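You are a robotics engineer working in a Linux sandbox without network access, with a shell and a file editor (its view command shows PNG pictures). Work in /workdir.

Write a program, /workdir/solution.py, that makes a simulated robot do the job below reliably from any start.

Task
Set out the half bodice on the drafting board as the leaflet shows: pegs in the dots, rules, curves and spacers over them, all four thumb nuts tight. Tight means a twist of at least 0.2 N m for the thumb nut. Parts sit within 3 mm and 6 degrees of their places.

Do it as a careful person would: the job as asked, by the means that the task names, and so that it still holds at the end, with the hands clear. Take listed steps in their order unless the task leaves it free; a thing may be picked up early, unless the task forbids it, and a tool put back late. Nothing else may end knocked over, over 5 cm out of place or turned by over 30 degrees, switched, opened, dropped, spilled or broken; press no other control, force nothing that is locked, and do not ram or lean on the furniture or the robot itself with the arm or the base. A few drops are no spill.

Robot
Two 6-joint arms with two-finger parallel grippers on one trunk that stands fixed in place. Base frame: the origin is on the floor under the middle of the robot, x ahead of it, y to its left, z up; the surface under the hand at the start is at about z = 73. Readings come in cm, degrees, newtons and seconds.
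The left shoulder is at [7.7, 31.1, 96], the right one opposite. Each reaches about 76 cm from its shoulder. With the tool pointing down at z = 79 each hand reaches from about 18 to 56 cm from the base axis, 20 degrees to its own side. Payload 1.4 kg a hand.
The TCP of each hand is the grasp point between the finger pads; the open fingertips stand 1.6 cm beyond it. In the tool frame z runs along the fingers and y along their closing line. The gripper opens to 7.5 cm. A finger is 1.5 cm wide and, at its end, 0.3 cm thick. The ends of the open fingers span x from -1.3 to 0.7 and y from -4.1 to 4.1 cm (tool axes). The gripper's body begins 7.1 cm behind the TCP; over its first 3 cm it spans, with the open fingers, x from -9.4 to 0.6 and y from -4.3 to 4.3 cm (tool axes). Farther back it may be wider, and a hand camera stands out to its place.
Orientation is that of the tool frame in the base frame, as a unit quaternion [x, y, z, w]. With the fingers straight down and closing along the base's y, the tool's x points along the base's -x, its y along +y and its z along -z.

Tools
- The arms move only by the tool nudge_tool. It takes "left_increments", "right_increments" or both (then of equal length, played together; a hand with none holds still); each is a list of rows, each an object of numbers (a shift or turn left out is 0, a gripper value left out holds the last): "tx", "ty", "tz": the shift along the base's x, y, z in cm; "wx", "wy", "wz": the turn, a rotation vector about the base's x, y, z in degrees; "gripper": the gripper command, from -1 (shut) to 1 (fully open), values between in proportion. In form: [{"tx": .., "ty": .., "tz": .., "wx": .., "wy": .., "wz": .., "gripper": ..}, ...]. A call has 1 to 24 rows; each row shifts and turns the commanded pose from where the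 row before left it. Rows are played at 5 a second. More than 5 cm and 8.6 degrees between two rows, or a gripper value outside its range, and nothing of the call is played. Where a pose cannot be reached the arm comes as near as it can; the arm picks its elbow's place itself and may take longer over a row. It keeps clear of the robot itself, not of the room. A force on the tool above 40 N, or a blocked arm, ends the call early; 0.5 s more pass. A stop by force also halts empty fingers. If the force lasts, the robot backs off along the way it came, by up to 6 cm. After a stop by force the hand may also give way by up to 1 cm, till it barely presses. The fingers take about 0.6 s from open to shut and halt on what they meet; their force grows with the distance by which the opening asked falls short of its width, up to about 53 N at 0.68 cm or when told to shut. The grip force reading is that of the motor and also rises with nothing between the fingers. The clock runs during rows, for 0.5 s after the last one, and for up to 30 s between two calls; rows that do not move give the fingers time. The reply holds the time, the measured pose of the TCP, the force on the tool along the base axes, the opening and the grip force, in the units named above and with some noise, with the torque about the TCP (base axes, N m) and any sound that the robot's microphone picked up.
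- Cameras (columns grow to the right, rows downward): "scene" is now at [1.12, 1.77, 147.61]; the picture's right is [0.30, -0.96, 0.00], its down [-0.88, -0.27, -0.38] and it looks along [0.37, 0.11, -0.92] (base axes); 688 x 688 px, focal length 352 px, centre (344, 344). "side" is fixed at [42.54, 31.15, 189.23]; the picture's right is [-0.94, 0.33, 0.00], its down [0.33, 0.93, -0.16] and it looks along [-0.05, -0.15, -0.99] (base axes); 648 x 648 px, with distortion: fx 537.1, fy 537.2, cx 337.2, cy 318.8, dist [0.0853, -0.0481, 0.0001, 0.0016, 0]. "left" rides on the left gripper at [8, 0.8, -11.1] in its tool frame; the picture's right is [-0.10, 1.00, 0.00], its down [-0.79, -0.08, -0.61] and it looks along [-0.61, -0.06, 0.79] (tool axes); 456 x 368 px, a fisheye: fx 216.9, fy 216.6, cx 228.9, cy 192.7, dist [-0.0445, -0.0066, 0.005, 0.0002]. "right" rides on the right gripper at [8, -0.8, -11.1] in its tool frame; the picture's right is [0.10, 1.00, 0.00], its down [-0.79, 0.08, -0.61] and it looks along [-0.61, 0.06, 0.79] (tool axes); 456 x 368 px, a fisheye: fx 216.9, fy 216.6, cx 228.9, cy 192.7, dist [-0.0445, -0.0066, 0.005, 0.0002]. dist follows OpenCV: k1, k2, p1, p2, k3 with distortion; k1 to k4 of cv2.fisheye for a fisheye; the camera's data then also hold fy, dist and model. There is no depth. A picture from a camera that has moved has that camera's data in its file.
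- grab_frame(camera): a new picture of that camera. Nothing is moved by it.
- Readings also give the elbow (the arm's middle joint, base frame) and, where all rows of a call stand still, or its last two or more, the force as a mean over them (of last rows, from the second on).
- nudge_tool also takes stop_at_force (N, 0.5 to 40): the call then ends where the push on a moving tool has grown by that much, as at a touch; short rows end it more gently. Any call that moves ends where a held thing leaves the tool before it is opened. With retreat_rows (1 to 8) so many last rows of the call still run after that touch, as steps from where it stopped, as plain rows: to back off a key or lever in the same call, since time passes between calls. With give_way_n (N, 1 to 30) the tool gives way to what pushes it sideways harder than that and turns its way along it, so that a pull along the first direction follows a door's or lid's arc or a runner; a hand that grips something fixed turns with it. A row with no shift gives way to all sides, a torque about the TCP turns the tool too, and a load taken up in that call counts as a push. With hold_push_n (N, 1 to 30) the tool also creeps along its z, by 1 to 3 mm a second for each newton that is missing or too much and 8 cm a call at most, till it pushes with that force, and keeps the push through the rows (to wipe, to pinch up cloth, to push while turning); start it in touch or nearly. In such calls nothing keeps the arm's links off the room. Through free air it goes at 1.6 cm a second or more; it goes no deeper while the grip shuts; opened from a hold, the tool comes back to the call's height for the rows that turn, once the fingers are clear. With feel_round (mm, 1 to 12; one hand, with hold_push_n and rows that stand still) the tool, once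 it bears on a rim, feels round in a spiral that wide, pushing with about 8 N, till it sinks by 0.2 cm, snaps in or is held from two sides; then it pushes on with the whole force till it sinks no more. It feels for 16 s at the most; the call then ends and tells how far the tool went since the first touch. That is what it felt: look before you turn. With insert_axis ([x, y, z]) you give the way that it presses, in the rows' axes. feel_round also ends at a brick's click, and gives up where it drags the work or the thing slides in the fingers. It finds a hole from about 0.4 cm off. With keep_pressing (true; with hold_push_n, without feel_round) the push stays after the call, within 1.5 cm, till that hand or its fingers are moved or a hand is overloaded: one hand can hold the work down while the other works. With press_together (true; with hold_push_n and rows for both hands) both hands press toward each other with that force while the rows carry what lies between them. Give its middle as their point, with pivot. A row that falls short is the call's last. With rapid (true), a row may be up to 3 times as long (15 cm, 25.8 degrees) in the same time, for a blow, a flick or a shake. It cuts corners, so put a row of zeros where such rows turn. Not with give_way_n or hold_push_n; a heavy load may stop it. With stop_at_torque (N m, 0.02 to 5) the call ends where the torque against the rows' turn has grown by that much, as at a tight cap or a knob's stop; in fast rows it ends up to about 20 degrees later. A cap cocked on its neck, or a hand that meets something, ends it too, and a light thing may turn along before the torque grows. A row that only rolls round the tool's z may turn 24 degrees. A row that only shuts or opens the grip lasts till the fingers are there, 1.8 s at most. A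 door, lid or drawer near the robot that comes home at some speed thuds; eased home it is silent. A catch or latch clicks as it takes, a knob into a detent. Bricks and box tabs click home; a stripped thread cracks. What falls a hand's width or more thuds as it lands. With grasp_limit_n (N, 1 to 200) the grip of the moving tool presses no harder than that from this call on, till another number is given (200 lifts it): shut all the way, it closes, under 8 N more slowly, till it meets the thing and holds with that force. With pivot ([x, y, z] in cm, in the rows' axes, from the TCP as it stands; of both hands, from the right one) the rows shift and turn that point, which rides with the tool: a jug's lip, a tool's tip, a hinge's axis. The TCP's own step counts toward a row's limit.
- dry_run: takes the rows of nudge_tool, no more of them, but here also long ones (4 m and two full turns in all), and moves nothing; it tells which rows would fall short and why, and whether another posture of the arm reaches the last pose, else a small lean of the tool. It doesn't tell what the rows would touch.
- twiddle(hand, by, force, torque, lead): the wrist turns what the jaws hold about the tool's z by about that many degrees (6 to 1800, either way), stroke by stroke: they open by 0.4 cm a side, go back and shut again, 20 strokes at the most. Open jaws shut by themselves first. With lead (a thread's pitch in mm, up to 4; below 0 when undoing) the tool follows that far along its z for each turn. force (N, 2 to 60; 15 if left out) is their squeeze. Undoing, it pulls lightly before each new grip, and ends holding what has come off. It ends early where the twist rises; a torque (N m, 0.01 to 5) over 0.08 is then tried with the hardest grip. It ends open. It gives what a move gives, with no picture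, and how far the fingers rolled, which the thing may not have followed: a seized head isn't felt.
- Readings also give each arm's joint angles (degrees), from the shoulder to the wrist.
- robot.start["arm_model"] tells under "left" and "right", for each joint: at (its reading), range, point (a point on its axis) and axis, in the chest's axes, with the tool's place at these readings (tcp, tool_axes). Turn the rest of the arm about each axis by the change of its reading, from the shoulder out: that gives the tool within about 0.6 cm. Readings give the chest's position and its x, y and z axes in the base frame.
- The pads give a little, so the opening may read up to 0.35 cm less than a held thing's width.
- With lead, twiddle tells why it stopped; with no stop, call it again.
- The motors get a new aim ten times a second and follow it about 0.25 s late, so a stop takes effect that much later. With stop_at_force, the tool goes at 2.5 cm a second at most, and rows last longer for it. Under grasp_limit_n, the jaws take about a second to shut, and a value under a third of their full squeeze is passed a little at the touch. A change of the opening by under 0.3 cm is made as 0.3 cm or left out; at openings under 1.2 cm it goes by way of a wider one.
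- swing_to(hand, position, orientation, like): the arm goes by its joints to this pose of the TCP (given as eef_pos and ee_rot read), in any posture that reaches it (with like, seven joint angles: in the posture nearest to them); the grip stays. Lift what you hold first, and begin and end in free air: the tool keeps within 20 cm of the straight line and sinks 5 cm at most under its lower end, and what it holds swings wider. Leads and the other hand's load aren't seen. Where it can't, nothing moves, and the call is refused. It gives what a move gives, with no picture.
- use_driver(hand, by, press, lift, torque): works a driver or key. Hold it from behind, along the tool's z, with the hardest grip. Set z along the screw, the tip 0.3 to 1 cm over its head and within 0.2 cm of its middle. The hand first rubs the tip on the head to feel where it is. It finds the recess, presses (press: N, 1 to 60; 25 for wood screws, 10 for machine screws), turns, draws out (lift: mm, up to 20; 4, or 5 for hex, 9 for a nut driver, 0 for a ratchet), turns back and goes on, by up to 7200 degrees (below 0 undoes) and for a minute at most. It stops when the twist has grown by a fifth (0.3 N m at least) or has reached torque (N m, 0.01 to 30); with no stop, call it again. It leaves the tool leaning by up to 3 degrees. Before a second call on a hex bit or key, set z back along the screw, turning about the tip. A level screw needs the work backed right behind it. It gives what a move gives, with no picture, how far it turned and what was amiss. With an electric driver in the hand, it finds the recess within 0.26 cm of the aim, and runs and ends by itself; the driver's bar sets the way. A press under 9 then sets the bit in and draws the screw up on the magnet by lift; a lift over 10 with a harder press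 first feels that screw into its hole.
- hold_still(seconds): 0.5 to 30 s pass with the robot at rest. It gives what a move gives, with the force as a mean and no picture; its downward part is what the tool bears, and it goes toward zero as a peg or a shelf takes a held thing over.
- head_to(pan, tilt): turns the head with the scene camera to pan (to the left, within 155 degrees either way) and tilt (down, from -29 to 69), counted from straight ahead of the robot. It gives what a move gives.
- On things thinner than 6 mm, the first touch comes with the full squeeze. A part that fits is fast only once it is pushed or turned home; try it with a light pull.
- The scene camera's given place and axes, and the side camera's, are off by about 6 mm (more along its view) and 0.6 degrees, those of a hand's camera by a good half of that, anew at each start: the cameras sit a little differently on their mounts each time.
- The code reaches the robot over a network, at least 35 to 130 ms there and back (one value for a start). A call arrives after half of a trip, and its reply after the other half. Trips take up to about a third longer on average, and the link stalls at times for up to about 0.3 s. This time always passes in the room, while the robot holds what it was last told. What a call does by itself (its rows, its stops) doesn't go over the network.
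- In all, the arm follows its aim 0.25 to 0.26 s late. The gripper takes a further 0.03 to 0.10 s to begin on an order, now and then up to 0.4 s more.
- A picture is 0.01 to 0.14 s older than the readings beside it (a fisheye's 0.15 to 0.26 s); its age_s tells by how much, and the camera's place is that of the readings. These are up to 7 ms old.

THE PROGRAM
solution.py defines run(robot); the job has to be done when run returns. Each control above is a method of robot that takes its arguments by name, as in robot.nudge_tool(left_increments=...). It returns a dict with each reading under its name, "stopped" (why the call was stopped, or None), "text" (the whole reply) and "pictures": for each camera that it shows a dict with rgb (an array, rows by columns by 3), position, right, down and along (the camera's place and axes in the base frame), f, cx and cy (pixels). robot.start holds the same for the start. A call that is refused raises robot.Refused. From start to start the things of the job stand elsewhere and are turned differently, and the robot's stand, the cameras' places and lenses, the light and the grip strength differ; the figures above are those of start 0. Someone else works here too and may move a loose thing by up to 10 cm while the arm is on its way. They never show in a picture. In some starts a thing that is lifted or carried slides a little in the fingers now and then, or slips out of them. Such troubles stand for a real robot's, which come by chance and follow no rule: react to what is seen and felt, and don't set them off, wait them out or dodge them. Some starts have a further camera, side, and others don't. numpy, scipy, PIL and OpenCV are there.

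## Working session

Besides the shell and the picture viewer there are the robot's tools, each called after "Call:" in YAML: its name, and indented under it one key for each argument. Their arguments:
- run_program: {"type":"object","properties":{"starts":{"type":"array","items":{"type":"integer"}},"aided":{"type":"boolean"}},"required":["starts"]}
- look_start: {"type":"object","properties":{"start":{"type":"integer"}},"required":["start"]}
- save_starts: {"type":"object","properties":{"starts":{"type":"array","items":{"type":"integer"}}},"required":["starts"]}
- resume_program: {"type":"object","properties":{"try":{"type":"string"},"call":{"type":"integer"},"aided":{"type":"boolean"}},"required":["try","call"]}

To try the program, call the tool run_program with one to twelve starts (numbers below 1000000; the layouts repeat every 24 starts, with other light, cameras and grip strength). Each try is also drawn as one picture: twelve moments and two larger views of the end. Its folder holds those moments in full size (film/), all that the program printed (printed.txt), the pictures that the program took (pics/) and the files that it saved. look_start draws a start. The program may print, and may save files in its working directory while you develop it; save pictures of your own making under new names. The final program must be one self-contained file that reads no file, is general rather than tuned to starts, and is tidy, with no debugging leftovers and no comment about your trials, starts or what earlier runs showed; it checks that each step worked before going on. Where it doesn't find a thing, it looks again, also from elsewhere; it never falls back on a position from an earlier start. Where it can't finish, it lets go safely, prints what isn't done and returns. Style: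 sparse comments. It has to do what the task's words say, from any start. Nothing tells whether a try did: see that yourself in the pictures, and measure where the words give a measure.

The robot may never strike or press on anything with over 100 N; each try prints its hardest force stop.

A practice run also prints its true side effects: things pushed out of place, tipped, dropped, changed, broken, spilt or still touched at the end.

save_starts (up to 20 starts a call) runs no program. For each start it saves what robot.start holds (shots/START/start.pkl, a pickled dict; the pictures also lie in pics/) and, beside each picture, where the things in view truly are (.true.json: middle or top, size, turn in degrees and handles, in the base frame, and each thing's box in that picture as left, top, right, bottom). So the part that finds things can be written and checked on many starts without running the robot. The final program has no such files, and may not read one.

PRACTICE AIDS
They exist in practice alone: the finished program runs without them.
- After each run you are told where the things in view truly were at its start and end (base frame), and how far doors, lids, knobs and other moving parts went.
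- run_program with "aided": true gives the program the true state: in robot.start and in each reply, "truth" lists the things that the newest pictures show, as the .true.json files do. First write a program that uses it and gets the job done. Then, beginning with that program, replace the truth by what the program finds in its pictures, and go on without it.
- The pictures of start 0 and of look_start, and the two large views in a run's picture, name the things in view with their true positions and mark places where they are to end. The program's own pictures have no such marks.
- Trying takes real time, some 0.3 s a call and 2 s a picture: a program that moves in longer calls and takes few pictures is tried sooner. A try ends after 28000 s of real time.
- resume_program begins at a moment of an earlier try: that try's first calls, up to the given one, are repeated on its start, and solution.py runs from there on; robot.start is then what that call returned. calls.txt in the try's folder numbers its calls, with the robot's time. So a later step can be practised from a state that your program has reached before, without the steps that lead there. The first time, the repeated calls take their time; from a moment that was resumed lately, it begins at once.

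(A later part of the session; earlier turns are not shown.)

```bash
cd /workdir && cat src/g_plan.py src/h_stock.py
```

```text
# ---------------------------------------------------------------- choosing grips

TILTS = rad([-20, -10, 0, 10, 20, 28, 35, 42, 48])


def grip_height(shape):
    return 2.7 if shape is PEG else 0.35 if shape is NUT else 0


def hand_over(tilt):
    """The tool's pose with the fingertips on the ground and the pads around the origin."""
    R = pointing(0, tilt)
    middle = R @ (np.interp(deg(tilt), (-22, 0, 45), (TIP_BACK, 0, TIP_FRONT)), 0, TIP_Z)
    lowest = min((R @ (x, 0, TIP_Z))[2] for x in (TIP_FRONT, TIP_BACK))
    return pose(R, (-middle[0], 0, -lowest))


def grips(shape):
    """Tool poses in the part's frame, and what each costs."""
    hands = np.array([hand_over(tilt) for tilt in TILTS])
    costs = (deg(TILTS) / 22) ** 2 + 1.0 * (TILTS < 0)
    if shape.round:
        return lift(grip_height(shape)) @ hands, costs
    off_centre = norm(shape.spine, axis=1)
    bend = np.abs(np.gradient(np.unwrap(shape.headings))) / 0.5
    by_hole = norm(shape.spine[:, None] - shape.holes, axis=2).min(1)
    k = np.flatnonzero((off_centre < 7) & (bend < 0.25) & (by_hole > 0.9))[::2]
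    ways = [0] if shape.reversible else [0, np.pi]
    spots = np.concatenate([flat(*shape.spine[k].T, shape.headings[k] + way) for way in ways])
    spot_costs = np.tile((off_centre[k] / 3) ** 2 + 5 * bend[k] + 0.5 * (by_hole[k] < 2), len(ways))
    return (spots[:, None] @ hands).reshape(-1, 4, 4), (spot_costs[:, None] + costs).ravel()


def turns(shape):
    """The turns that leave the part looking the same."""
    return flat(0, 0, 0, rad(np.arange(0, 360, 10 if shape.round else 180 if shape.reversible else 360)))


def gape(shape):
    return shape.width + (1.6 if shape is PEG else 1.0)


def pose_costs(arm, relief, T, opening):
    """What it costs to come straight down to each of the poses T."""
    shape, T = T.shape[:-2], T.reshape(-1, 4, 4)
    costs = np.full(len(T), np.inf)
    k = np.flatnonzero(slack(arm.solve(T, 0)) > -8)
    if len(k):
        q = arm.solve(T[k], 2)
        high = lift(np.maximum(CARRY + 1.6 - T[k, 2, 3], 2)) @ T[k]
        room = np.minimum(slack(q), slack(arm.solve(high, 2)))
        k, q, room = k[room > 0], q[room > 0], room[room > 0]
    if len(k):
        straight = np.maximum(48 - deg(q[:, 2]), 0) / 12
        costs[k] = relief.crowding(T[k], opening) + 3 / (1 + room / 3) + straight + 0.3 * q[:, 5] ** 2 + 2 * q[:, 4] ** 2
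    return costs.reshape(shape)


def grip_costs(arm, relief, shape, places, G, opening):
    """For each place of the part and each grip: the cost, and the part's pose turned to suit."""
    turned = places[..., None, :, :] @ turns(shape)
    costs = pose_costs(arm, relief, turned[..., None, :, :] @ G, opening)
    return costs.min(-2), np.take_along_axis(turned, costs.argmin(-2)[..., None, None], -3)


def round_nut(seat, yaw, grip, height=0.2):
    """The tool's pose round a nut that stands at that height over its seat."""
    return flat(*seat[:3, 3], yaw) @ lift(height) @ grip


def turning_room(arm, relief, seat, grip):
    """The longest row of yaws, clockwise, through which the hand can turn a nut."""
    x, y = seat[:2, 3] - arm.foot[:2]
    yaws = np.arctan2(y, x) + rad(np.arange(100, -101, -5))
    T = round_nut(seat, yaws, grip)
    free = np.isfinite(relief.crowding(T, gape(NUT))) & (off_plate(apply(T, BODY)) > 1.3)
    free &= np.minimum(slack(arm.solve(T)), slack(arm.solve(lift(2) @ T))) > 4
    return max((row[good] for row, good in zip(*(np.split(a, np.flatnonzero(~free)) for a in (yaws, free)))), key=len)


def put_costs(arm, relief, shape, goal, G):
    """The same for the goal. A rule may lean on its pins so that the hand clears the plate; a nut needs room to turn."""
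    if shape is NUT:
        rooms = [turning_room(arm, relief, goal, grip) for grip in G]
        ends = np.array([flat(*goal[:3, 3], yaws[max(len(yaws) // 2 - 6, 0)] if len(yaws) else 0) for yaws in rooms])
        strokes = np.array([40 / len(yaws) if len(yaws) > 6 else np.inf for yaws in rooms])
        return strokes + (deg(TILTS) / 12) ** 2 + pose_costs(arm, relief, ends @ G, gape(NUT)), ends
    leans = np.zeros(1) if shape.round else np.array([0, -4, 4, -7, 7])
    first, axis = shape.holes[0], unit(shape.holes[-1] - shape.holes[0])
    goals = goal @ shift(first) @ pose(rot(np.outer(rad(leans), axis))) @ shift(-first)
    costs, ends = grip_costs(arm, relief, shape, goals, G, shape.width + 0.7)
    costs += (leans[:, None] / 4) ** 2 + (deg(np.arccos(-G[:, 2, 2].clip(-1, 1))) / 22) ** 2
    return costs.min(0), ends[costs.argmin(0), np.arange(len(G))]


class Leg:
    """One pick and put: the arm, the tool's pose in the part's frame, the part's pose at both ends."""

    def __init__(self, cost, arm, grip, start, end, final):
        self.cost, self.arm, self.grip, self.start, self.end, self.final = cost, arm, grip, start, end, final


def resting_places(board, relief, shape):
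    """Bare spots of the board where a part can be laid down for a new grip."""
    yaws = [0] if shape.round else rad(np.arange(0, 180 if shape.reversible else 360, 22.5))
    x, y, yaw = grid(np.arange(-15, 20, 2.5), np.arange(-6, 10, 2.5), yaws).T
    places = board @ flat(x, y, 0, yaw)
    return places[relief.depth(apply(places, np.vstack([shape.outline[::2], shape.holes])), 3) < 0.1]


def plan(arms, relief, board, thing, goal):
    """The first leg of the cheapest way to bring a thing to goal, directly or by way of the board."""
    shape = thing.shape
    G, own = grips(shape)
    picks = {arm: grip_costs(arm, relief, shape, thing.pose, G, gape(shape)) for arm in arms}
    puts = {arm: put_costs(arm, relief, shape, goal, G) for arm in arms}
    legs = []
    for arm in arms:
        costs = own + picks[arm][0] + puts[arm][0]
        k = costs.argmin()
        legs.append(Leg(costs[k], arm, G[k], picks[arm][1][k], puts[arm][1][k], True))
    if shape is not PEG and min(leg.cost for leg in legs) > 8:
        places = resting_places(board, relief, shape)
        onward = np.full(len(places), 60.0)
        for arm in arms:
            costs = own + puts[arm][0]
            k = promising(costs, G)
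            if len(k) and len(places):
                onward = np.minimum(onward, (costs[k] + grip_costs(arm, relief, shape, places, G[k], gape(shape))[0]).min(1))
        keep = np.argsort(onward + 0.1 * norm(places[:, :3, 3] - board[:3, 3], axis=1))[:200]
        for arm in arms:
            costs = own + picks[arm][0]
            k = promising(costs, G)
            if len(k) and len(keep):
                there, ends = grip_costs(arm, relief, shape, places[keep], G[k], gape(shape))
                total = 5 + costs[k] + there + onward[keep, None]
                i, j = np.unravel_index(total.argmin(), total.shape)
                legs.append(Leg(total[i, j], arm, G[k[j]], picks[arm][1][k[j]], ends[i, j], False))
    best = min(legs, key=lambda leg: leg.cost)
    return best if np.isfinite(best.cost) else None


def promising(costs, G):
    """The cheapest few grips, no two of them much alike."""
    chosen = []
    for k in np.argsort(costs)[:np.isfinite(costs).sum()]:
        if len(chosen) < 8 and all(norm(G[k, :3, 3] - G[j, :3, 3]) / 2 + norm(G[k, :3, :3] - G[j, :3, :3]) * 2.5 > 1 for j in chosen):
            chosen.append(k)
    return np.array(chosen, int)


# ---------------------------------------------------------------- finding the loose things

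def find_pegs(picture, centre, radius):
    """Likely poses of upright pegs round centre, the best first."""
    side = unit(np.cross(UP, picture.place[:3, 3] - centre))
    shaft = np.outer(np.linspace(1.9, 4.3, 7), UP)
    ends = np.outer((0.2, 0.7, 5.0, 5.4), UP)
    X = np.vstack([shaft - 0.15 * side, shaft + 0.15 * side, shaft - 0.75 * side, shaft + 0.75 * side, ends])
    weights = np.r_[[1 / 14] * 14, [-1 / 18] * 18]
    steps = np.arange(-radius, radius, 0.15)
    places = centre + vec(steps[:, None], steps, 0)
    gold = np.minimum(picture.colour(GOLD, True) / 0.2, 1) * picture.open
    score = (picture.sample(gold, picture.pixel(places[:, :, None] + X)) @ weights).astype(np.float32)
    score = cv2.GaussianBlur(score, (0, 0), 1)
    return [shift(places[p]) for p in summits(score, 17, 0.35)]


def find_spacers(picture, known, radius):
    """The same for a spacer: it shows by its rims, since its top may gleam like the table."""
    eye, steps = apply(inv(known), picture.place[:3, 3]), np.arange(-radius, radius, 0.08)
    offsets, level = vec(steps[:, None], steps, 0), np.log(picture.rgb.max(2) + 20)

    def rises(X, D):
        n = picture.edge_axes(known, X, D)[2]
        uv = picture.pixel(apply(known, X) + offsets[:, :, None])
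        rise = picture.sample(level, uv + 1.3 * n) - picture.sample(level, uv - 1.3 * n)
        return np.clip(rise / 0.3, -1, 1) * picture.sample(picture.open, uv)

    rims = [rises(*SPACER.silhouette(eye)), np.abs(rises(*SPACER.hole_rims()))]
    if len(SPACER.wall_top(eye)[0]):
        rims.append(-rises(*SPACER.wall_top(eye)))
    score = np.concatenate(rims, 2).mean(2).astype(np.float32)
    return [shift(known[:3, 3] + offsets[p]) for p in summits(score, 21, 0.25)]


def right_way_round(picture, shape, T):
    """Turn a rule end for end if its middle hole shows at the other place."""
    if shape.lopsided:
        spots = apply(T, np.array([1, -1])[:, None, None] * (shape.holes[1] + ring(0, 0.2, 6)[0]) + UP * THICK)
        beside = spots + 0.8 * (T @ flat(0, 0, 0, shape.headings[0]))[:3, 1] * np.array([1, -1] * 3)[:, None]
        level = picture.sample(picture.grey, picture.pixel(spots)) / (picture.sample(picture.grey, picture.pixel(beside)) + 1)
        here, there = level.mean(1)
        if picture.shows(spots).all() and there < min(here - 0.1, 0.85):
            return T @ flat(0, 0, 0, np.pi)
    return T


def find_lying(picture, shape, area, z):
    return (find_discs if shape.round else find_slabs)(picture, shape, area, z)


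def apart(A, B):
    return norm(A[:2, 3] - B[:2, 3])


class Stock(Table):
    def __init__(self, robot):
        super().__init__(robot)
        self.things = [Thing(name, shape) for name, (shape, _) in PARTS.items()]
        for name, shape, count in (("peg", PEG, 5), ("nut", NUT, 4), ("spacer", SPACER, 3)):
            self.things += [Thing(name, shape) for _ in range(count)]
        self.empty_spots = []

    def loose(self, shape):
        return [thing for thing in self.things if thing.shape is shape and not thing.placed]

    def on_board(self, T):
        return (np.abs((inv(self.board) @ T)[:2, 3]) < BOARD[2, :2]).all()

    def spot_lying(self, picture, shape, area):
        """Scores and poses of such things on the table or on the board, the best first."""
        everything = picture.open.copy()
        hide_prism(picture, apply(self.board, BOARD), TOP - 0.5, TOP)
        found = find_lying(picture, shape, area, TABLE)
        picture.open = everything - picture.open
        found += [(score, T) for score, T in find_lying(picture, shape, area, TOP) if self.on_board(T)
                  and norm(apply(self.board, list(PINS.values()))[:, :2] - T[:2, 3], axis=1).min() > 1.2]
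        picture.open = everything
        return sorted(found, key=lambda item: -item[0])

    def take_stock(self):
        """Find all that is not yet in its place, with the head camera."""
        picture = self.scene()
        hide_prism(picture, apply(self.leaflet, LEAFLET), TABLE, LEAFLET_TOP)
        self.hide_known(picture, only_placed=True)
        for shape in [shape for shape, _ in PARTS.values()] + [PEG, NUT, SPACER]:
            if shape is PEG:
                self.spot_rack(picture)
                continue
            things = self.loose(shape)
            found = self.spot_lying(picture, shape, WORK_AREA) if things else []
            found = [T for score, T in found if score > (0.15 if shape.round else 0.45)
                     and not any(name == things[0].name and apart(T, spot) < 1.5 for name, spot in self.empty_spots)]
            for thing, T in zip(things, found + [None] * len(things)):
                if T is not None:
                    T = picture.fit_part(shape, T, T, (1e-4, 1e-4, 0.03, 0.3, 0.3, 1e-3), (2, 1.5))[0]
                    T = right_way_round(picture, shape, T)
                    hide_thing(picture, shape, T, -0.1)
                thing.pose = T
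        note("stock", [(t.name, None if t.pose is None else t.pose[:3, 3]) for t in self.things if not t.placed])  #D

    def spot_rack(self, picture):
        rack = find_rack(picture)
        if rack is None:
            return
        if self.rack is not None and rack[:3, 0] @ self.rack[:3, 0] < 0:
            rack = rack @ flat(0, 0, 0, np.pi)
        for k, peg in enumerate(thing for thing in self.things if thing.shape is PEG):
            if not peg.lifted:
                peg.pose = shift(apply(rack, (4.0 * k - 8, 0, PEG_IN_RACK - TABLE)))
        self.rack = rack
        hide_prism(picture, apply(rack, RACK * (1, 0.8, 1)), TABLE + 1, RACK_TOP + (1.5 if self.loose(PEG) else 0))

    def sight(self, arm, thing, search):
        """Measure a loose thing with the hand camera. False if it is not there."""
        picture, shape, known = arm.look(), thing.shape, thing.pose
        hide_prism(picture, apply(self.leaflet, LEAFLET), TABLE + 1, TABLE + 25)
        self.hide_known(picture, only_placed=True)
        x, y, z = known[:3, 3]
        guesses = [known]
        if search and shape is PEG:
            guesses = find_pegs(picture, known[:3, 3], 3)
        elif search:
            guesses = [T for _, T in find_lying(picture, shape, ((x - 4, x + 4), (y - 4, y + 4)), z)[:3 if shape.round else 1]]
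        others = [other.pose for other in self.loose(shape) if other.pose is not None]
        for guess in sorted(guesses, key=lambda T: apart(T, known))[:2] + [known] * search:
            if any(apart(guess, other) < apart(guess, known) for other in others):
                continue
            if shape.lopsided and guess[:3, 0] @ known[:3, 0] < 0:
                guess = guess @ flat(0, 0, 0, np.pi)
            doubt = (rad(0.2), rad(0.2), 1e-4 if shape.round else 0.04, 0.4, 0.4, 0.03)
            T, share, count, left = picture.fit_part(shape, guess, guess @ lift(shape.height), doubt, (6, 4, 2.5, 1.5), z + 1.8 * (shape is PEG) - 0.1)
            note("sight", picture, thing, T, share, count, left[3:5], "moved", (T[:2, 3] - known[:2, 3]) * 10, deg(wrap(yaw_of(T) - yaw_of(known))))  #D
            if share > 0.45 and count >= 10:
                thing.pose = right_way_round(picture, shape, levelled(T, z))
                return True
        self.empty_spots.append((thing.name, known))
        thing.pose = None
        return False
```

```bash
cd /workdir && cat src/i_hands.py src/j_job.py
```

```text
# ---------------------------------------------------------------- taking and putting

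PAD = np.array([[0.0, 0.0, 1.2]])
SLIDES = [(0, 0), (0.4, 0), (-0.4, 0), (0.8, 0), (-0.8, 0), (0, 3), (0, -3), (0, 6), (0, -6)]
PECKS = vec((0, 0, 1, -1, 0, 0, 2, -2), (0, 0, 0, 0, 0.8, -0.8, 0, 0), 0) * 0.12


def gripped(grip, start, tool):
    """A part's pose in the tool's frame once the jaws have squared it up between them."""
    off = shift(-PAD[0]) @ inv(start @ grip) @ tool @ shift(PAD[0])
    kept = pose(about(1, rotvec(off[:3, :3])[1]), off[:3, 3] * (1, 0, 1))
    return inv(grip @ shift(PAD[0]) @ kept @ shift(-PAD[0]))


def turned_like(shape, T, model):
    """T, turned as near to model as the part's symmetry allows."""
    if shape.round:
        return flat(*T[:3, 3], yaw_of(model))
    turned = T @ turns(shape)
    return turned[np.abs(wrap(yaw_of(turned) - yaw_of(model))).argmin()]


class Hands(Stock):
    def take(self, leg, thing):
        """Grip a thing and lift it. False if it turns out to lie otherwise than the leg was planned for."""
        arm, shape = leg.arm, thing.shape
        above = grip_height(shape)
        self.travel(arm, lift(max(CARRY - leg.start[2, 3] - above, 3)) @ leg.start @ leg.grip, gape(shape))
        arm.hold()
        for attempt in range(5):
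            if not self.sight(arm, thing, attempt == 0):
                self.rise(arm)
                return False
            start = turned_like(shape, thing.pose, leg.start)
            if apart(start, leg.start) > 1.5 or abs(wrap(yaw_of(start) - yaw_of(leg.start))) > rad(10):
                self.rise(arm)
                return False
            T = lift(shape.height - above + 0.8) @ start @ leg.grip
            if attempt == 4 or attempt and norm((apply(T, PAD) - apply(arm.tool, PAD))[:, :2]) < 0.25:
                break
            if attempt:
                arm.line(lift(2) @ T, rest=0)
            arm.line(T, rest=3)
        T = start @ leg.grip
        arm.line(lift(-0.1 if above else -0.35) @ T, speed=1.0, free=False)
        if (apply(arm.tool, PAD) - apply(T, PAD))[0, 2] > 0.45:
            self.rise(arm)
            raise Trouble(f"the fingers came down on something beside the {thing.name}")
        arm.hold(5, opening=0)
        note("grip", thing.name, "off", (apply(arm.tool, PAD) - apply(T, PAD))[0] * 10, "width", arm.opening)  #D
        if not holding(arm, shape):
            self.let_go(arm, gape(shape))
            raise Trouble(f"the fingers did not close on the {thing.name}")
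        arm.gripped = gripped(leg.grip, start, arm.tool)
        arm.load = thing, arm.gripped
        thing.lifted = True
        if shape is PEG:
            arm.line(lift(2.2) @ arm.tool, speed=0.7, rest=0, free=False)
        self.rise(arm)
        return True

    def rise(self, arm):
        T = arm.tool
        lowest = apply(T, PAD)[0, 2] - 0.5 if arm.load is None else (T @ arm.load[1])[2, 3]
        if lowest < CARRY - 0.5:
            arm.line(lift(CARRY - lowest) @ T, rest=0)

    def let_go(self, arm, opening):
        arm.hold(4, opening=opening)
        arm.load = None
        self.rise(arm)

    def see_load(self, arm, picture):
        """Measure how the load sits in the fingers; it may have slid or tipped between the pads."""
        thing, tool, fingers = arm.load[0], arm.tool, picture.open
        shape = thing.shape
        if shape is PEG:
            picture.open = picture.whole
        frame = pose(about(2, yaw_of(tool)), apply(tool, PAD)[0])
        doubt = (rad(0.4), rad(1.2), 1e-4 if shape.round else rad(0.7), 0.2, 0.1, 0.04)
        fits = []
        for slide, tip in SLIDES:
            start = frame @ pose(about(1, rad(tip)), (slide, 0, 0)) @ inv(frame) @ tool @ arm.gripped
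            T, share, count, _ = picture.fit_part(shape, start, frame, doubt, (3, 2, 1.5))
            fits.append((0.9 * count - 3 if fits else count, share, T))
            if fits[0][1] > 0.92:
                break
        best = max(fits, key=lambda fit: fit[0])
        _, share, T = best
        note("held", picture, thing, T, share, best[0], [k for k, f in enumerate(fits) if f is best], "moved", (inv(frame) @ T @ inv(tool @ arm.gripped) @ frame)[:3, 3] * 10, deg(rotvec((inv(frame) @ T @ inv(tool @ arm.gripped) @ frame)[:3, :3])))  #D
        if share > 0.45:
            arm.load = thing, inv(tool) @ T
            if best is not fits[0]:
                arm.gripped = arm.load[1]
        picture.open = fingers

    def inspect(self, arm):
        """From one picture: how the load sits in the fingers, and where the board is."""
        thing = arm.load[0]
        if not holding(arm, thing.shape):
            raise Trouble(f"the {thing.name} slipped out of the fingers")
        picture = arm.look()
        self.see_load(arm, picture)
        hide_thing(picture, thing.shape, arm.tool @ arm.load[1])
        self.hide_known(picture, thing)
        board = self.see_board(picture)
        note("board", picture, None, board, *picture.quality[:2], "moved", None if board is None else (board[:3, 3] - self.board[:3, 3]) * 10)  #D
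        return self.board if board is None else board

    def carry_over(self, arm, T):
        self.travel(arm, lift(CARRY - T[2, 3]) @ T @ inv(arm.load[1]))
        arm.hold()
        return self.inspect(arm)

    def lay_down(self, arm, end):
        thing = arm.load[0]
        self.carry_over(arm, end)
        arm.line(lift(1.0) @ end @ inv(arm.load[1]))
        self.push_down(arm, end)
        thing.pose = levelled(arm.tool @ arm.load[1], end[2, 3])
        self.let_go(arm, gape(thing.shape))

    def seat(self, leg, thing, mouths):
        """Bring the held thing's holes onto the pins, or a peg's tip into its hole. Gives where it is to end."""
        arm, shape = leg.arm, thing.shape
        end = inv(self.board) @ leg.end
        mouths = mouths[norm((apply(end, shape.holes)[:, None] - mouths)[..., :2], axis=2).argmin(1)]
        span = mouths[-1] - mouths[0]
        entry = pose(rot(np.cross(span, UP) * span[2] / (span @ span + 1e-9)) @ end[:3, :3])
        entry[:3, 3] = (mouths - apply(entry, shape.holes))[[0, -1]].mean(0)
        gap = 0.5 + 0.022 * norm(span)
        board = self.carry_over(arm, leg.end)
        for peck in PECKS @ about(2, yaw_of(arm.tool)).T:
            for attempt in range(7):
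                points, targets = apply(arm.load[1], shape.holes), apply(board, mouths) - 0.05 * UP + peck
                step, _, miss = arm.wrist_step(points, targets)
                over = (apply(arm.tool, points) - targets)[:, 2].min()
                note("aim", "step", deg(step), "miss", miss * 10, "over", over)  #D
                if not 0.5 * gap < over < gap + 0.7 or np.abs(step).max() > rad(1.5):
                    q = arm.solve(board @ entry @ inv(arm.load[1]))
                    hover = arm.true(q + DOWN * gap / jacobian(q, points)[:, 2, 1].mean())
                    if over < gap + 1.5:
                        arm.line(lift(2) @ hover, rest=0)
                    arm.line(hover, rest=3)
                elif miss < 0.07 or attempt == 6:
                    break
                else:
                    arm.trim(points, targets, 0.04)
                board = self.inspect(arm)
            z = targets[:, 2].mean()
            depth = z - arm.dip(points.mean(0), z - 0.55)
            note("dip", depth, arm.arc_misses(arm.q, points, targets).ravel() * 10, arm.reply[arm.hand + "_ft_force"])  #D
            if depth > 0.07 and self.catch_thread(arm, board @ end, z) if shape is NUT else depth > 0.25 and self.push_down(arm, board @ end):
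                return board @ end
            arm.look(); note("MISSED", thing.name); truth_note(thing.name)  #D
            arm.line(lift(z + gap + 2 - apply(arm.tool, points)[:, 2].mean()) @ arm.tool, rest=2)
            board = self.inspect(arm)
        raise Trouble(f"the {thing.name} does not go on")

    def push_down(self, arm, goal):
        """Lower the load to goal in short steps. False if it sticks on the way."""
        held = arm.load[1]
        left = (arm.tool @ held)[2, 3] - goal[2, 3]
        for _ in range(8):
            arm.line(lift(max(left - 1.1, -0.5)) @ goal @ inv(held), speed=0.6, rest=1, free=False)
            before, left = left, (arm.tool @ held)[2, 3] - goal[2, 3]
            note("down", left, (inv(goal) @ arm.tool @ held)[:2, 3] * 10, deg(rotvec((inv(goal) @ arm.tool @ held)[:3, :3])), arm.reply[arm.hand + "_ft_force"])  #D
            if left > before - 0.15 or left < 0.05:
                break
        return left < 0.3

    def catch_thread(self, arm, seat, stud_top):
        """Turn the held nut with a light push. True if it has sunk onto its stud."""
        held = arm.load[1]
        yaws = turning_room(arm, self.relief(arm.load[0]), seat, inv(held))
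        height = stud_top - seat[2, 3]
        wind(arm, seat, inv(held), yaws[-1] if len(yaws) else nut_yaw(arm, seat) - 0.5, (height - 0.5, height - 0.8), free=False)
        sunk = stud_top - (arm.tool @ held)[2, 3]
        note("thread", sunk, (inv(seat) @ arm.tool @ held)[:2, 3] * 10, arm.reply[arm.hand + "_ft_force"], arm.reply[arm.hand + "_moment"])  #D
        return sunk > 0.35 and apart(arm.tool @ held, seat) < 0.5

    def run_down(self, arm, thing, seat):
        """Screw a nut down, stroke by stroke, and tighten it."""
        relief, (G, own) = self.relief(thing), grips(NUT)
        rooms = [turning_room(arm, relief, seat, grip) for grip in G]
        k = np.argmin([cost + 80 / (len(yaws) + 0.01) for cost, yaws in zip(own, rooms)])
        grip, yaws = G[k], rooms[k]
        note("strokes", deg(TILTS[k]), deg(yaws[0] - yaws[-1]))  #D
        arm.load, thing.pose = None, seat
        if abs(arm.tool[2, 2] - grip[2, 2]) > 0.01:
            self.let_go(arm, gape(NUT))
            self.travel(arm, round_nut(seat, yaws[0], grip, 4))
            arm.line(round_nut(seat, yaws[0], grip))
        turned, snug = 0, False
        while turned < rad(3600):
            wind(arm, seat, grip, yaws[0], rapid=True, free=turned < rad(500), regrip=gape(NUT))
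            note("back", (arm.tool @ inv(grip))[:3, 3] - seat[:3, 3], arm.opening)  #D
            if not holding(arm, NUT):
                raise Trouble("the nut is not on its stud")
            if snug and tighten(arm, seat, grip) or turned > rad(SHORT_NUT):
                return
            brisk = turned + yaws[0] - yaws[-1] < rad(1850)
            snug = not wind(arm, seat, grip, yaws[-1], rapid=brisk, rest=0, free=False, stop_at_torque=0.25)
            turned += yaws[0] - nut_yaw(arm, seat)
            note("cw", deg(turned), (arm.tool @ inv(grip))[:3, 3] - seat[:3, 3], arm.opening, arm.reply[arm.hand + "_ft_force"], arm.reply[arm.hand + "_moment"])  #D
        raise Trouble("the nut does not get tight")


def nut_yaw(arm, seat):
    x, y = seat[:2, 3] - arm.foot[:2]
    return np.arctan2(y, x) + wrap(yaw_of(arm.tool) + np.pi - np.arctan2(y, x))


def wind(arm, seat, grip, yaw, heights=(0.2, 0.2), rapid=False, rest=1, **options):
    """Swing the hand round a stud."""
    start = nut_yaw(arm, seat)
    n = int(abs(deg(yaw - start)) / (14 if rapid else 7.5)) + 2
    t = (np.arange(1, n + 1) / n + eased(n)) / 2 if rapid else np.linspace(0.04, 1, n)
    path = round_nut(seat, start + t * (yaw - start), grip, np.interp(t, (0, 1), heights))
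    return arm.follow(arm.solve(path), rest, rapid=rapid, **options)


def tighten(arm, seat, grip):
    """Turn on in small steps till the wrist feels twice the twist that is asked for, on top of its own friction."""
    start, twists = nut_yaw(arm, seat), []
    for step in rad(np.arange(2, 30, 2)):
        arm.follow([arm.solve(round_nut(seat, start - step, grip))], free=False)
        twists.append(arm.reply[arm.hand + "_moment"][2])
        if min(twists[-2:]) > 0.5 and len(twists) > 1:
            break
    note("tighten", twists)  #D
    return max(twists) > 0.42


def holding(arm, shape):
    return abs(arm.opening - shape.width + 0.12) < 0.35


# ---------------------------------------------------------------- the job

class Job(Hands):
    def choose(self, place):
        """The thing that is easiest to bring to a place, and the first leg of its way."""
        goal = self.board @ place.pose
        options = [(plan(self.arms, self.relief(thing), self.board, thing, goal), thing)
                   for thing in self.loose(place.shape) if thing.pose is not None]
        options = [option for option in options if option[0] is not None]
        if not options:
            raise Trouble(f"nothing for {place.name} is in sight and in reach")
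        return min(options, key=lambda option: option[0].cost)

    def bring(self, place):
        """Take one leg toward filling a place. True once it is filled."""
        leg, thing = self.choose(place)
        arm = leg.arm
        note("PLAN", place.name, arm.hand, leg.final, leg.cost, "tilt", deg(lean_of(leg.grip @ pose(about(1, np.pi)))), deg(arm.solve(leg.start @ leg.grip)).round(), deg(arm.solve(leg.end @ leg.grip)).round())  #D
        if not self.take(leg, thing):
            if thing.pose is None:
                self.take_stock()
            return False
        if not leg.final:
            self.lay_down(arm, leg.end)
            return False
        end = self.seat(leg, thing, place.mouths)
        if thing.shape is NUT:
            self.run_down(arm, thing, end)
        self.let_go(arm, thing.shape.width + 0.8)
        thing.pose, thing.placed = self.board @ place.pose, True
        self.confirm(arm, thing)
        return True

    def confirm(self, arm, thing):
        """Look whether a thing that was let go lies in its place."""
        arm.hold()
        picture, shape = arm.look(), thing.shape
        fingers = picture.open.copy()
        self.hide_known(picture)
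        board = self.see_board(picture)
        goal = thing.pose if board is None else board @ inv(self.board) @ thing.pose
        picture.open = fingers
        doubt = (rad(1), rad(1), 1e-4 if shape.round else rad(1), 0.2, 0.2, 0.2)
        T, share, count, left = picture.fit_part(shape, goal, goal, doubt, (4, 2.5, 1.5), TOP)
        note("confirm", picture, thing, T, share, count, board is not None, (inv(goal) @ T)[:3, 3] * 10, deg(rotvec((inv(goal) @ T)[:3, :3])))  #D

    def set_out(self, place):
        for _ in range(9):
            checkpoint(self)  #D
            try:
                if self.bring(place):
                    return
            except Trouble as trouble:
                note("TROUBLE", trouble)  #D
                self.recover()
        raise Trouble(f"{place.name} is not in place")

    def recover(self):
        """Empty the hands, and look anew where everything is."""
        for arm in self.arms:
            if arm.load is not None and holding(arm, arm.load[0].shape):
                self.set_aside(arm)
            elif not arm.parked:
                self.let_go(arm, max(arm.opening, 3))
        self.take_stock()

    def set_aside(self, arm):
        thing, held = arm.load
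        relief = self.relief(thing)
        self.rise(arm)
        costs, ends = grip_costs(arm, relief, thing.shape, resting_places(self.board, relief, thing.shape), inv(held)[None], gape(thing.shape))
        if not np.isfinite(costs).any():
            raise Trouble(f"there is no room to lay the {thing.name} down")
        self.lay_down(arm, ends[costs.argmin(), 0])
```

```bash
cd /workdir && cat devnote.py main.py sm.py ck.py ed.py vm.py; cat an27.py; ls; ls runs 2>/dev/null | tail -20
```

```text
import pickle,time,traceback,base64,zlib
np.set_printoptions(precision=2,suppress=True,linewidth=220)
W0=time.time();TRUTHS={};NOTES=[];GRABS=[];OUT=open('notes.txt','w');CLOCK={'calls':0,'pics':0,'t':0,'truth':{}}
def note(tag,*a):
    a=list(a)
    if a and isinstance(a[0],Picture):
        p,thing,T=a[:3];NOTES.append((tag,p.number,p.place,cv2.imencode('.png',p.open)[1],thing and thing.name,None if T is None else T.copy()))
        a=['#%d'%p.number,thing.name if thing else '']+a[3:]
    print('c%d t%d w%d'%(CLOCK['calls'],CLOCK['t'],time.time()-W0),tag,*[('%.2f'%x if isinstance(x,(float,np.floating)) else x) for x in a],file=OUT,flush=True)
def truth_note(name):
    note('TRUTH',name,[(t['centre'],t['yaw'],t['tilt']) for t in CLOCK.get('last',[]) if name in t['name']])
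class Spy:
    def __init__(s,r): s.r=r;s.start=r.start;s.Refused=r.Refused
    def __getattr__(s,n):
        f=getattr(s.r,n)
        def g(**k):
            r=f(**k);CLOCK['calls']+=1;CLOCK['t']=r.get('time_s',CLOCK['t'])
            if n=='grab_frame':
                CLOCK['pics']=CLOCK['calls'];GRABS.append(CLOCK['calls'])
                t=r.get('truth');CLOCK['last']=(t['things'] if isinstance(t,dict) else t) or [];TRUTHS[CLOCK['calls']]=CLOCK['last']

            if r.get('stopped'):note('STOP',r['stopped'])
            for line in r.get('text','').split('\n'):
                if 'sound' in line.lower() or 'heard' in line.lower(): note('SOUND',line)
            if n=='twiddle': note('TW',[l for l in r['text'].split('\n') if not l.startswith(('left_','right_','chest','head'))])
            return r
        return g
_init=Picture.__init__
def _new(s,d): _init(s,d);s.number=CLOCK.get('pics',0)
Picture.__init__=_new
SHAPES={**{n:s for n,(s,_) in PARTS.items()},'peg':PEG,'nut':NUT,'spacer':SPACER}
CKS={}
def checkpoint(job):
    import copy
    def arm(a):
        d={k:v for k,v in a.__dict__.items() if k not in('robot','reply','load','send')}
        d['load']=a.load and (job.things.index(a.load[0]),a.load[1]);return d
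    CKS[CLOCK['calls']]=copy.deepcopy(dict(arms=[arm(a) for a in job.arms],things=[{k:v for k,v in t.__dict__.items() if k!='shape'} for t in job.things],
        job={k:v for k,v in job.__dict__.items() if k not in('robot','arms','things')}))
    note('CHECKPOINT')
def restore(cls,robot,blob):
    calls,d=pickle.loads(zlib.decompress(base64.b64decode(blob)));CLOCK['calls']=calls
    job=cls.__new__(cls);job.__dict__.update(d['job']);job.robot=robot;job.things=[];job.arms=[]
    for t in d['things']:
        x=Thing(t['name'],SHAPES[t['name']]);x.__dict__.update(t);job.things.append(x)
    for a in d['arms']:
        x=Arm.__new__(Arm);x.astray=False;x.__dict__.update(a);x.robot=robot;x.reply=robot.start
        x.load=a['load'] and (job.things[a['load'][0]],a['load'][1]);job.arms.append(x)
    return job
def keep(job):
    checkpoint(job);pickle.dump(CKS,open('cks.pkl','wb'));pickle.dump((GRABS,NOTES,TRUTHS),open('notes.pkl','wb'))
SHORT_NUT=250
def run(robot):
    robot=Spy(robot)
    j=restore(Job,robot,BLOB) if 'BLOB' in globals() else Job(robot)
    try:
        if j.board is None: j.survey();checkpoint(j)
        if not any(t.lifted for t in j.things): j.take_stock()
        for place in STEPS[sum(t.placed for t in j.things):]: j.set_out(place)
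        j.scene();note('DONE')
    except Exception: note('EXC',traceback.format_exc())
    import resource;note('cpu',time.process_time(),'MB',resource.getrusage(0).ru_maxrss/1024)
    keep(j)
import sys,re,glob
for d in sorted(glob.glob(f'runs/{sys.argv[1]}_start*'),key=lambda s:int(s.split('start')[1])):
    out=[];cur=None;last=None
    for l in open(d+'/notes.txt'):
        m=re.search(r'PLAN the (.*) (left|right) (True|False) (\S+) tilt (\S+)',l)
        if m:
            w=m[1].split();name=w[0][:3] if w[-1]=='part' else w[0][:2]+w[-2][:2].title()
            if name!=last: out.append(' '+name+':')
            last=name;t=float(m[5]);out.append(m[2][0].upper()+('%d'%t if t>5 else '')+('' if m[3]=='True' else '>'))
        elif ' dip ' in l: out.append('.')
        elif 'TROUBLE' in l: out.append('?' if 'in sight' in l else '!')
        elif ' STOP ' in l and 'torque' not in l: out.append('F')
        elif ' tighten ' in l: out.append('T')
        elif 'DONE' in l: out.append(' DONE')
        elif ' cpu ' in l: out.append(' '+' '.join(l.split()[1:3]))
    print(d.split('start')[1],re.sub(r'\?+','?',''.join(out)))
import sys,pickle,zlib,base64
run,c=sys.argv[1],int(sys.argv[2]);d=pickle.load(open(f'runs/{run}/cks.pkl','rb'))[c]
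open('blob.py','w').write('BLOB=%r\n'%base64.b64encode(zlib.compress(pickle.dumps((c,d)))).decode())
def sub(f,a,b):
    f='src/'+[x for x in __import__('os').listdir('src') if x.startswith(f)][0]
    s=open(f).read();assert s.count(a)==1,(f,a,s.count(a));open(f,'w').write(s.replace(a,b))
# vm.py k x0 y0 x1 y1 cols run:num ...   (p suffix: plain)
from vn import *
k=int(sys.argv[1]);c=list(map(int,sys.argv[2:6]));ims=[]
for a in sys.argv[7:]:
    r,n=a.split(':');r=r if '_' in r else '031_start'+r
    ims+=show(r,[int(n.rstrip('p'))],k,c,n.endswith('p'))
save('v/a.png',tile(ims,int(sys.argv[6])))
# offline planner on the true layouts
from dev import *
import dev
class R: pass
def true_pose(t,shape,z):
    T=flat(t['centre'][0],t['centre'][1],z,rad(t['yaw']))
    if shape is None or shape.round: return T
    if 'rule' in t['name']: T=T@flat(0,0,0,-shape.headings[0])
    return T@shift(-(shape.outline.min(0)+shape.outline.max(0))/2*('curve' in t['name']))
def world(st):
    r=R();r.start=startof(st);j=Job(r);T=truth(st)
    j.board=true_pose([t for t in T if 'board' in t['name']][0],None,TOP)
    j.leaflet=j.board@flat(0,32,TABLE-TOP,np.pi/2)
    pegs=[t for t in T if 'peg' in t['name']];c=np.mean([t['centre'] for t in pegs],0)
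    j.rack=flat(c[0],c[1],TABLE,rad(pegs[0]['yaw']))
    j.leaflet=find_leaflet(Picture(r.start['pictures']['scene']),j.board)
    used=[]
    for th in j.things:
        c=[t for t in T if th.name in t['name'] and t not in used]
        if not c: continue
        t=c[0];used.append(t);th.pose=true_pose(t,th.shape,PEG_IN_RACK if th.shape is PEG else TABLE)
    return j
if __name__=='__main__':
  for st in map(int,sys.argv[1:]):
    j=world(st);out=[];t0=time.process_time()
    for place in STEPS:
        s=''
        for k in range(4):
            try: leg,th=j.choose(place)
            except Trouble: s+='NONE' if any(t.pose is not None for t in j.loose(place.shape)) else '?';j.loose(place.shape)[0].placed=True;break
            s+='%s%.0f'%(leg.arm.hand[0],leg.cost);tilt=deg(lean_of(leg.grip@pose(about(1,np.pi))))
            if tilt>15:s+='t%.0f'%tilt
            if lean_of(leg.end)>.01:s+='L%.0f'%deg(lean_of(leg.end))
            th.pose=leg.end
            if leg.final: th.placed=True;th.pose=j.board@place.pose;break
            s+='>'
        out.append(place.name.split()[1][:3]+':'+s)
    print(st,'%.0fs'%(time.process_time()-t0),' '.join(out),flush=True)
  import resource;print('peak MB',resource.getrusage(0).ru_maxrss/1024)
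an1.py
an10.py
an11.py
an12.py
an13.py
an14.py
an15.py
an16.py
an17.py
an18.py
an19.py
an2.py
an20.py
an21.py
an22.py
an23.py
an24.py
an25.py
an26.py
an27.py
an28.py
an29.py
an3.py
an30.py
an31.py
an32.py
an33.py
an34.py
an35.py
an36.py
an37.py
an38.py
an4.py
an5.py
an6.py
an7.py
an8.py
an9.py
blob.py
cam.py
ck.py
dev.py
devnote.py
discs.pkl
ed.py
exp1.py
exp10.py
exp11.py
exp12.py
exp13.py
exp14.py
exp15.py
exp16.py
exp2.py
exp3.py
exp4.py
exp5.py
exp6.py
exp7.py
exp8.py
exp9.py
kin.py
ln.sh
main.py
mk.sh
mont.py
notes.txt
pics
runs
shots
sm.py
solution.py
src
src_031
start0
t1.py
tab.py
trk.py
v
vm.py
vn.py
023_start0
024_start0
025_start0
026_start0
027_start0
028_start0
029_start0
030_start0
031_start1
031_start10
031_start11
031_start12
031_start2
031_start3
031_start4
031_start5
031_start6
031_start7
031_start8
031_start9
```

```bash
cd /workdir && python3 sm.py 031; cat dev.py vn.py ln.sh; grep -h TROUBLE runs/031_*/notes.txt | cut -d' ' -f4- | sort | uniq -c | sort -rn
```

```text
1  peNe:L. peCh:L20. peSh:L10........!LL28. peMi:L35..? t808 w673
2  peNe:L10F........!L. peCh:LLLL. peSh:LF!FL.. peMi:LF!FL... peAr:LL10. gre:R........!R. red:L. blu:L. spNa:L....... spSh:L........!L. spMi:L28... ora:L... yel:L........!L....... pur:L28. pin:R20.... tea:R10>R20>L. thWa:R28. thSi:R35>L... thNa:R35>L.? t3450 w3627
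3  peNe:L10. peCh:L10. peSh:L. peMi:L. peAr:L10. gre:R10. red:L. blu:L.. spNa:L10.... spSh:L20. spMi:R20. ora:L.. yel:L...... pur:R20>L........!L........!L........!L........!L........!L........ pin:R10... tea:R>L. thWa:R. thSi:LLR10. thNa:L28>?L? t2881 w3525
4  peNe:L. peCh:L20. peSh:L. peMi:L. peAr:L. gre:R. red:L. blu:L10. spNa:L20L28. spSh:R>L35. spMi:R35R20?R42? t853 w650
5  peNe:L. peCh:L. peSh:L. peMi:L. peAr:L. gre:L.. red:L. blu:L..... spNa:LL20... spSh:R20>R>R>R28>L.? spMi:R28? t1089 w917
6  peNe:L20...... peCh:L20.... peSh:L20. peMi:L20.... peAr:L20. gre:R. red:L. blu:L10. spNa:L20. spSh:L28...? t1078 w887
7  peNe:L. peCh:L. peSh:L.... peMi:L........ peAr:L. gre:L..... red:L. blu:L10. spNa:L. spSh:L. spMi:L20.. ora:L48>L. yel:L........!L... pur:R10>L. pin:R28. tea:R>L.. thWa:R10. thSi:L10.!L28>R42>L........!L........!L........!L........!L........!L........! t4353 w10971
8  peNe:L. peCh:L. peSh:L. peMi:L. peAr:L. gre:L........!L. red:L. blu:L..... spNa:LLL20. spSh:L20.? t1254 w1060
9  peNe:L. peCh:L28L28L28L28L28L28L28L28L28 t484 w313
10  peNe:L.. peCh:L10. peSh:L. peMi:L.. peAr:L. gre:L. red:L. blu:L........!LLL. spNa:L... spSh:L28.....? t1134 w1017
11  peNe:L10. peCh:L10. peSh:L10. peMi:L10. peAr:L. gre:R........!L.. red:L. blu:L. spNa:L20. spSh:L28. spMi:R42... ora:L10. yel:L........!L....... pur:L10. pin:R20.... tea:R10>L. thWa:R10.T thSi:R. thNa:R28>L. thUn:R20..!? t2521 w2859
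12  peNe:L10. peCh:L10. peSh:L. peMi:L. peAr:L. gre:L..... red:L. blu:L. spNa:L20. spSh:L20. spMi:R28. ora:L. yel:L........!L........! t1348 w1295
import pickle,json,glob,time,types,os,sys
exec(''.join(open(f).read() for f in sorted(glob.glob('/workdir/src/*.py'))))
np.set_printoptions(precision=2,suppress=True,linewidth=200)
def loadpic(f):
    d=json.load(open(f[:-4]+'.json'));d['rgb']=cv2.imread(f)[...,::-1];return d
def truth(st):
    T={}
    for f in glob.glob(f'/workdir/shots/{st%24}/pics/*.true.json'):
        for t in json.load(open(f))['things']:T[t['name'],tuple(t['centre'])]=t
    return list(T.values())
def startof(st): return pickle.load(open(f'/workdir/shots/{st}/start.pkl','rb'))
def save(n,a): cv2.imwrite(n,np.clip(a,0,255).astype(np.uint8)[...,::-1])
def tile(ims,cols):
    H=max(a.shape[0] for a in ims);W=max(a.shape[1] for a in ims)
    ims=[cv2.copyMakeBorder(a,0,H-a.shape[0],0,W-a.shape[1],0) for a in ims]
    while len(ims)%cols: ims.append(np.zeros_like(ims[0]))
    return np.vstack([np.hstack(ims[i:i+cols]) for i in range(0,len(ims),cols)])
def canvas(p,k=2): return cv2.resize(p.rgb,None,fx=k,fy=k,interpolation=cv2.INTER_CUBIC)
def dots(im,uv,k=2,col=(255,0,0),r=1):
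    for u in np.reshape(uv,(-1,2)): cv2.circle(im,tuple(int(round(x)) for x in (u+.5)*k-.5),r,col,-1)
def label(im,s): cv2.putText(im,s,(4,16),0,.55,(255,255,0),2);return im
def ortho(p,x0,x1,y0,y1,z,res,T=np.eye(4)):
    uv=p.pixel(apply(T,vec(np.arange(x1,x0,-res)[:,None],np.arange(y1,y0,-res),z))).astype(np.float32)
    return cv2.remap(p.rgb,uv,None,cv2.INTER_CUBIC)
def arms_of(run,c=None):
    C=pickle.load(open(f'/workdir/runs/{run}/cks.pkl','rb'));ck=C[c] if c else list(C.values())[-1];out={}
    for a in ck['arms']:
        x=Arm.__new__(Arm);x.__dict__.update(a);out[x.hand]=x
    return out,ck
def handpic(f,arms):
    a=arms['left' if 'left' in f else 'right'];p=Picture(loadpic(f))
    q=unchain(inv(shift(a.foot))@p.place@inv(a.given_mount));p.tool=a.true(q);p.place=p.tool@a.mount;return p
def picfiles(run): return sorted(glob.glob(f'/workdir/runs/{run}/pics/*.png'),key=lambda f:int(os.path.basename(f).split('_')[0]))
# view notes: vn.py run [filter] -> v/a.png
from dev import *
SH={**{n:s for n,(s,_) in PARTS.items()},'peg':PEG,'nut':NUT,'spacer':SPACER}
def pics(run):
    G=pickle.load(open(f"runs/{run}/notes.pkl","rb"))[0];F=sorted(glob.glob(f'runs/{run}/pics/*.png'),key=lambda f:int(os.path.basename(f).split('_')[0]))
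    return dict(zip(G,F[-len(G):]))
def show(run,nums,k=2,crop=None,plain=False):
    N=pickle.load(open(f'runs/{run}/notes.pkl','rb'))[1];P=pics(run);ims=[]
    for n in nums:
        if nums and n not in nums: continue
        p=Picture(loadpic(P[n]));im=canvas(p,k);im*=230/np.percentile(im,98)
        for tag,m,place,op,name,T in N:
            if m!=n or T is None or plain: continue
            p.place=place
            if name is None: dots(im,p.pixel(apply(T,np.vstack([LINES[0],DOT_RIMS[0]]))),k,(0,255,0),1 if k>2 else 0)
            else: dots(im,p.pixel(apply(T,SH[name].silhouette(apply(inv(T),place[:3,3]))[0])),k,(255,0,0),1)
        if crop: im=im[crop[1]*k:crop[3]*k,crop[0]*k:crop[2]*k].copy()
        ims.append(label(im,str(n)))
    return ims
OFF=0
if __name__=='__main__':
    import argparse;a=argparse.ArgumentParser();a.add_argument('run');a.add_argument('nums',type=int,nargs='*');a.add_argument('-k',type=int,default=2);a.add_argument('-c',type=int,nargs=4);a.add_argument('-n',type=int,default=2);a.add_argument('-o',type=int,default=0);a.add_argument('-p',action='store_true');a=a.parse_args();OFF=a.o
    save('v/a.png',tile(show(a.run,a.nums,a.k,a.c,a.p),a.n))
#!/bin/sh
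# short log: ln.sh run
grep -v ' held \| board \|CHECK\| aim \| down \| stock ' runs/$1/notes.txt | cut -c1-170
     41 TROUBLE nothing for the spacer at the mid point is in sight and in reach
     17 TROUBLE nothing for the thumb nut at the under point is in sight and in reach
      9 TROUBLE nothing for the peg at the arm point is in sight and in reach
      7 TROUBLE nothing for the thumb nut at the nape point is in sight and in reach
      6 TROUBLE the nut does not go on
      5 TROUBLE the yellow does not go on
      5 TROUBLE the purple does not go on
      3 TROUBLE the green does not go on
      2 TROUBLE the peg does not go on
      2 TROUBLE the nut is not on its stud
      1 TROUBLE the spacer does not go on
      1 TROUBLE the left arm was stopped on its way: stopped in row 3 (left hand): the force on the tool passed its limit at 40 N (the readings are from after the stop); the commanded pose is now the measured one
      1 TROUBLE the left arm was stopped on its way: stopped in row 2 (left hand): the force on the tool passed its limit at 40 N (the readings are from after the stop); the commanded pose is now the measured one
      1 TROUBLE the blue does not go on
```

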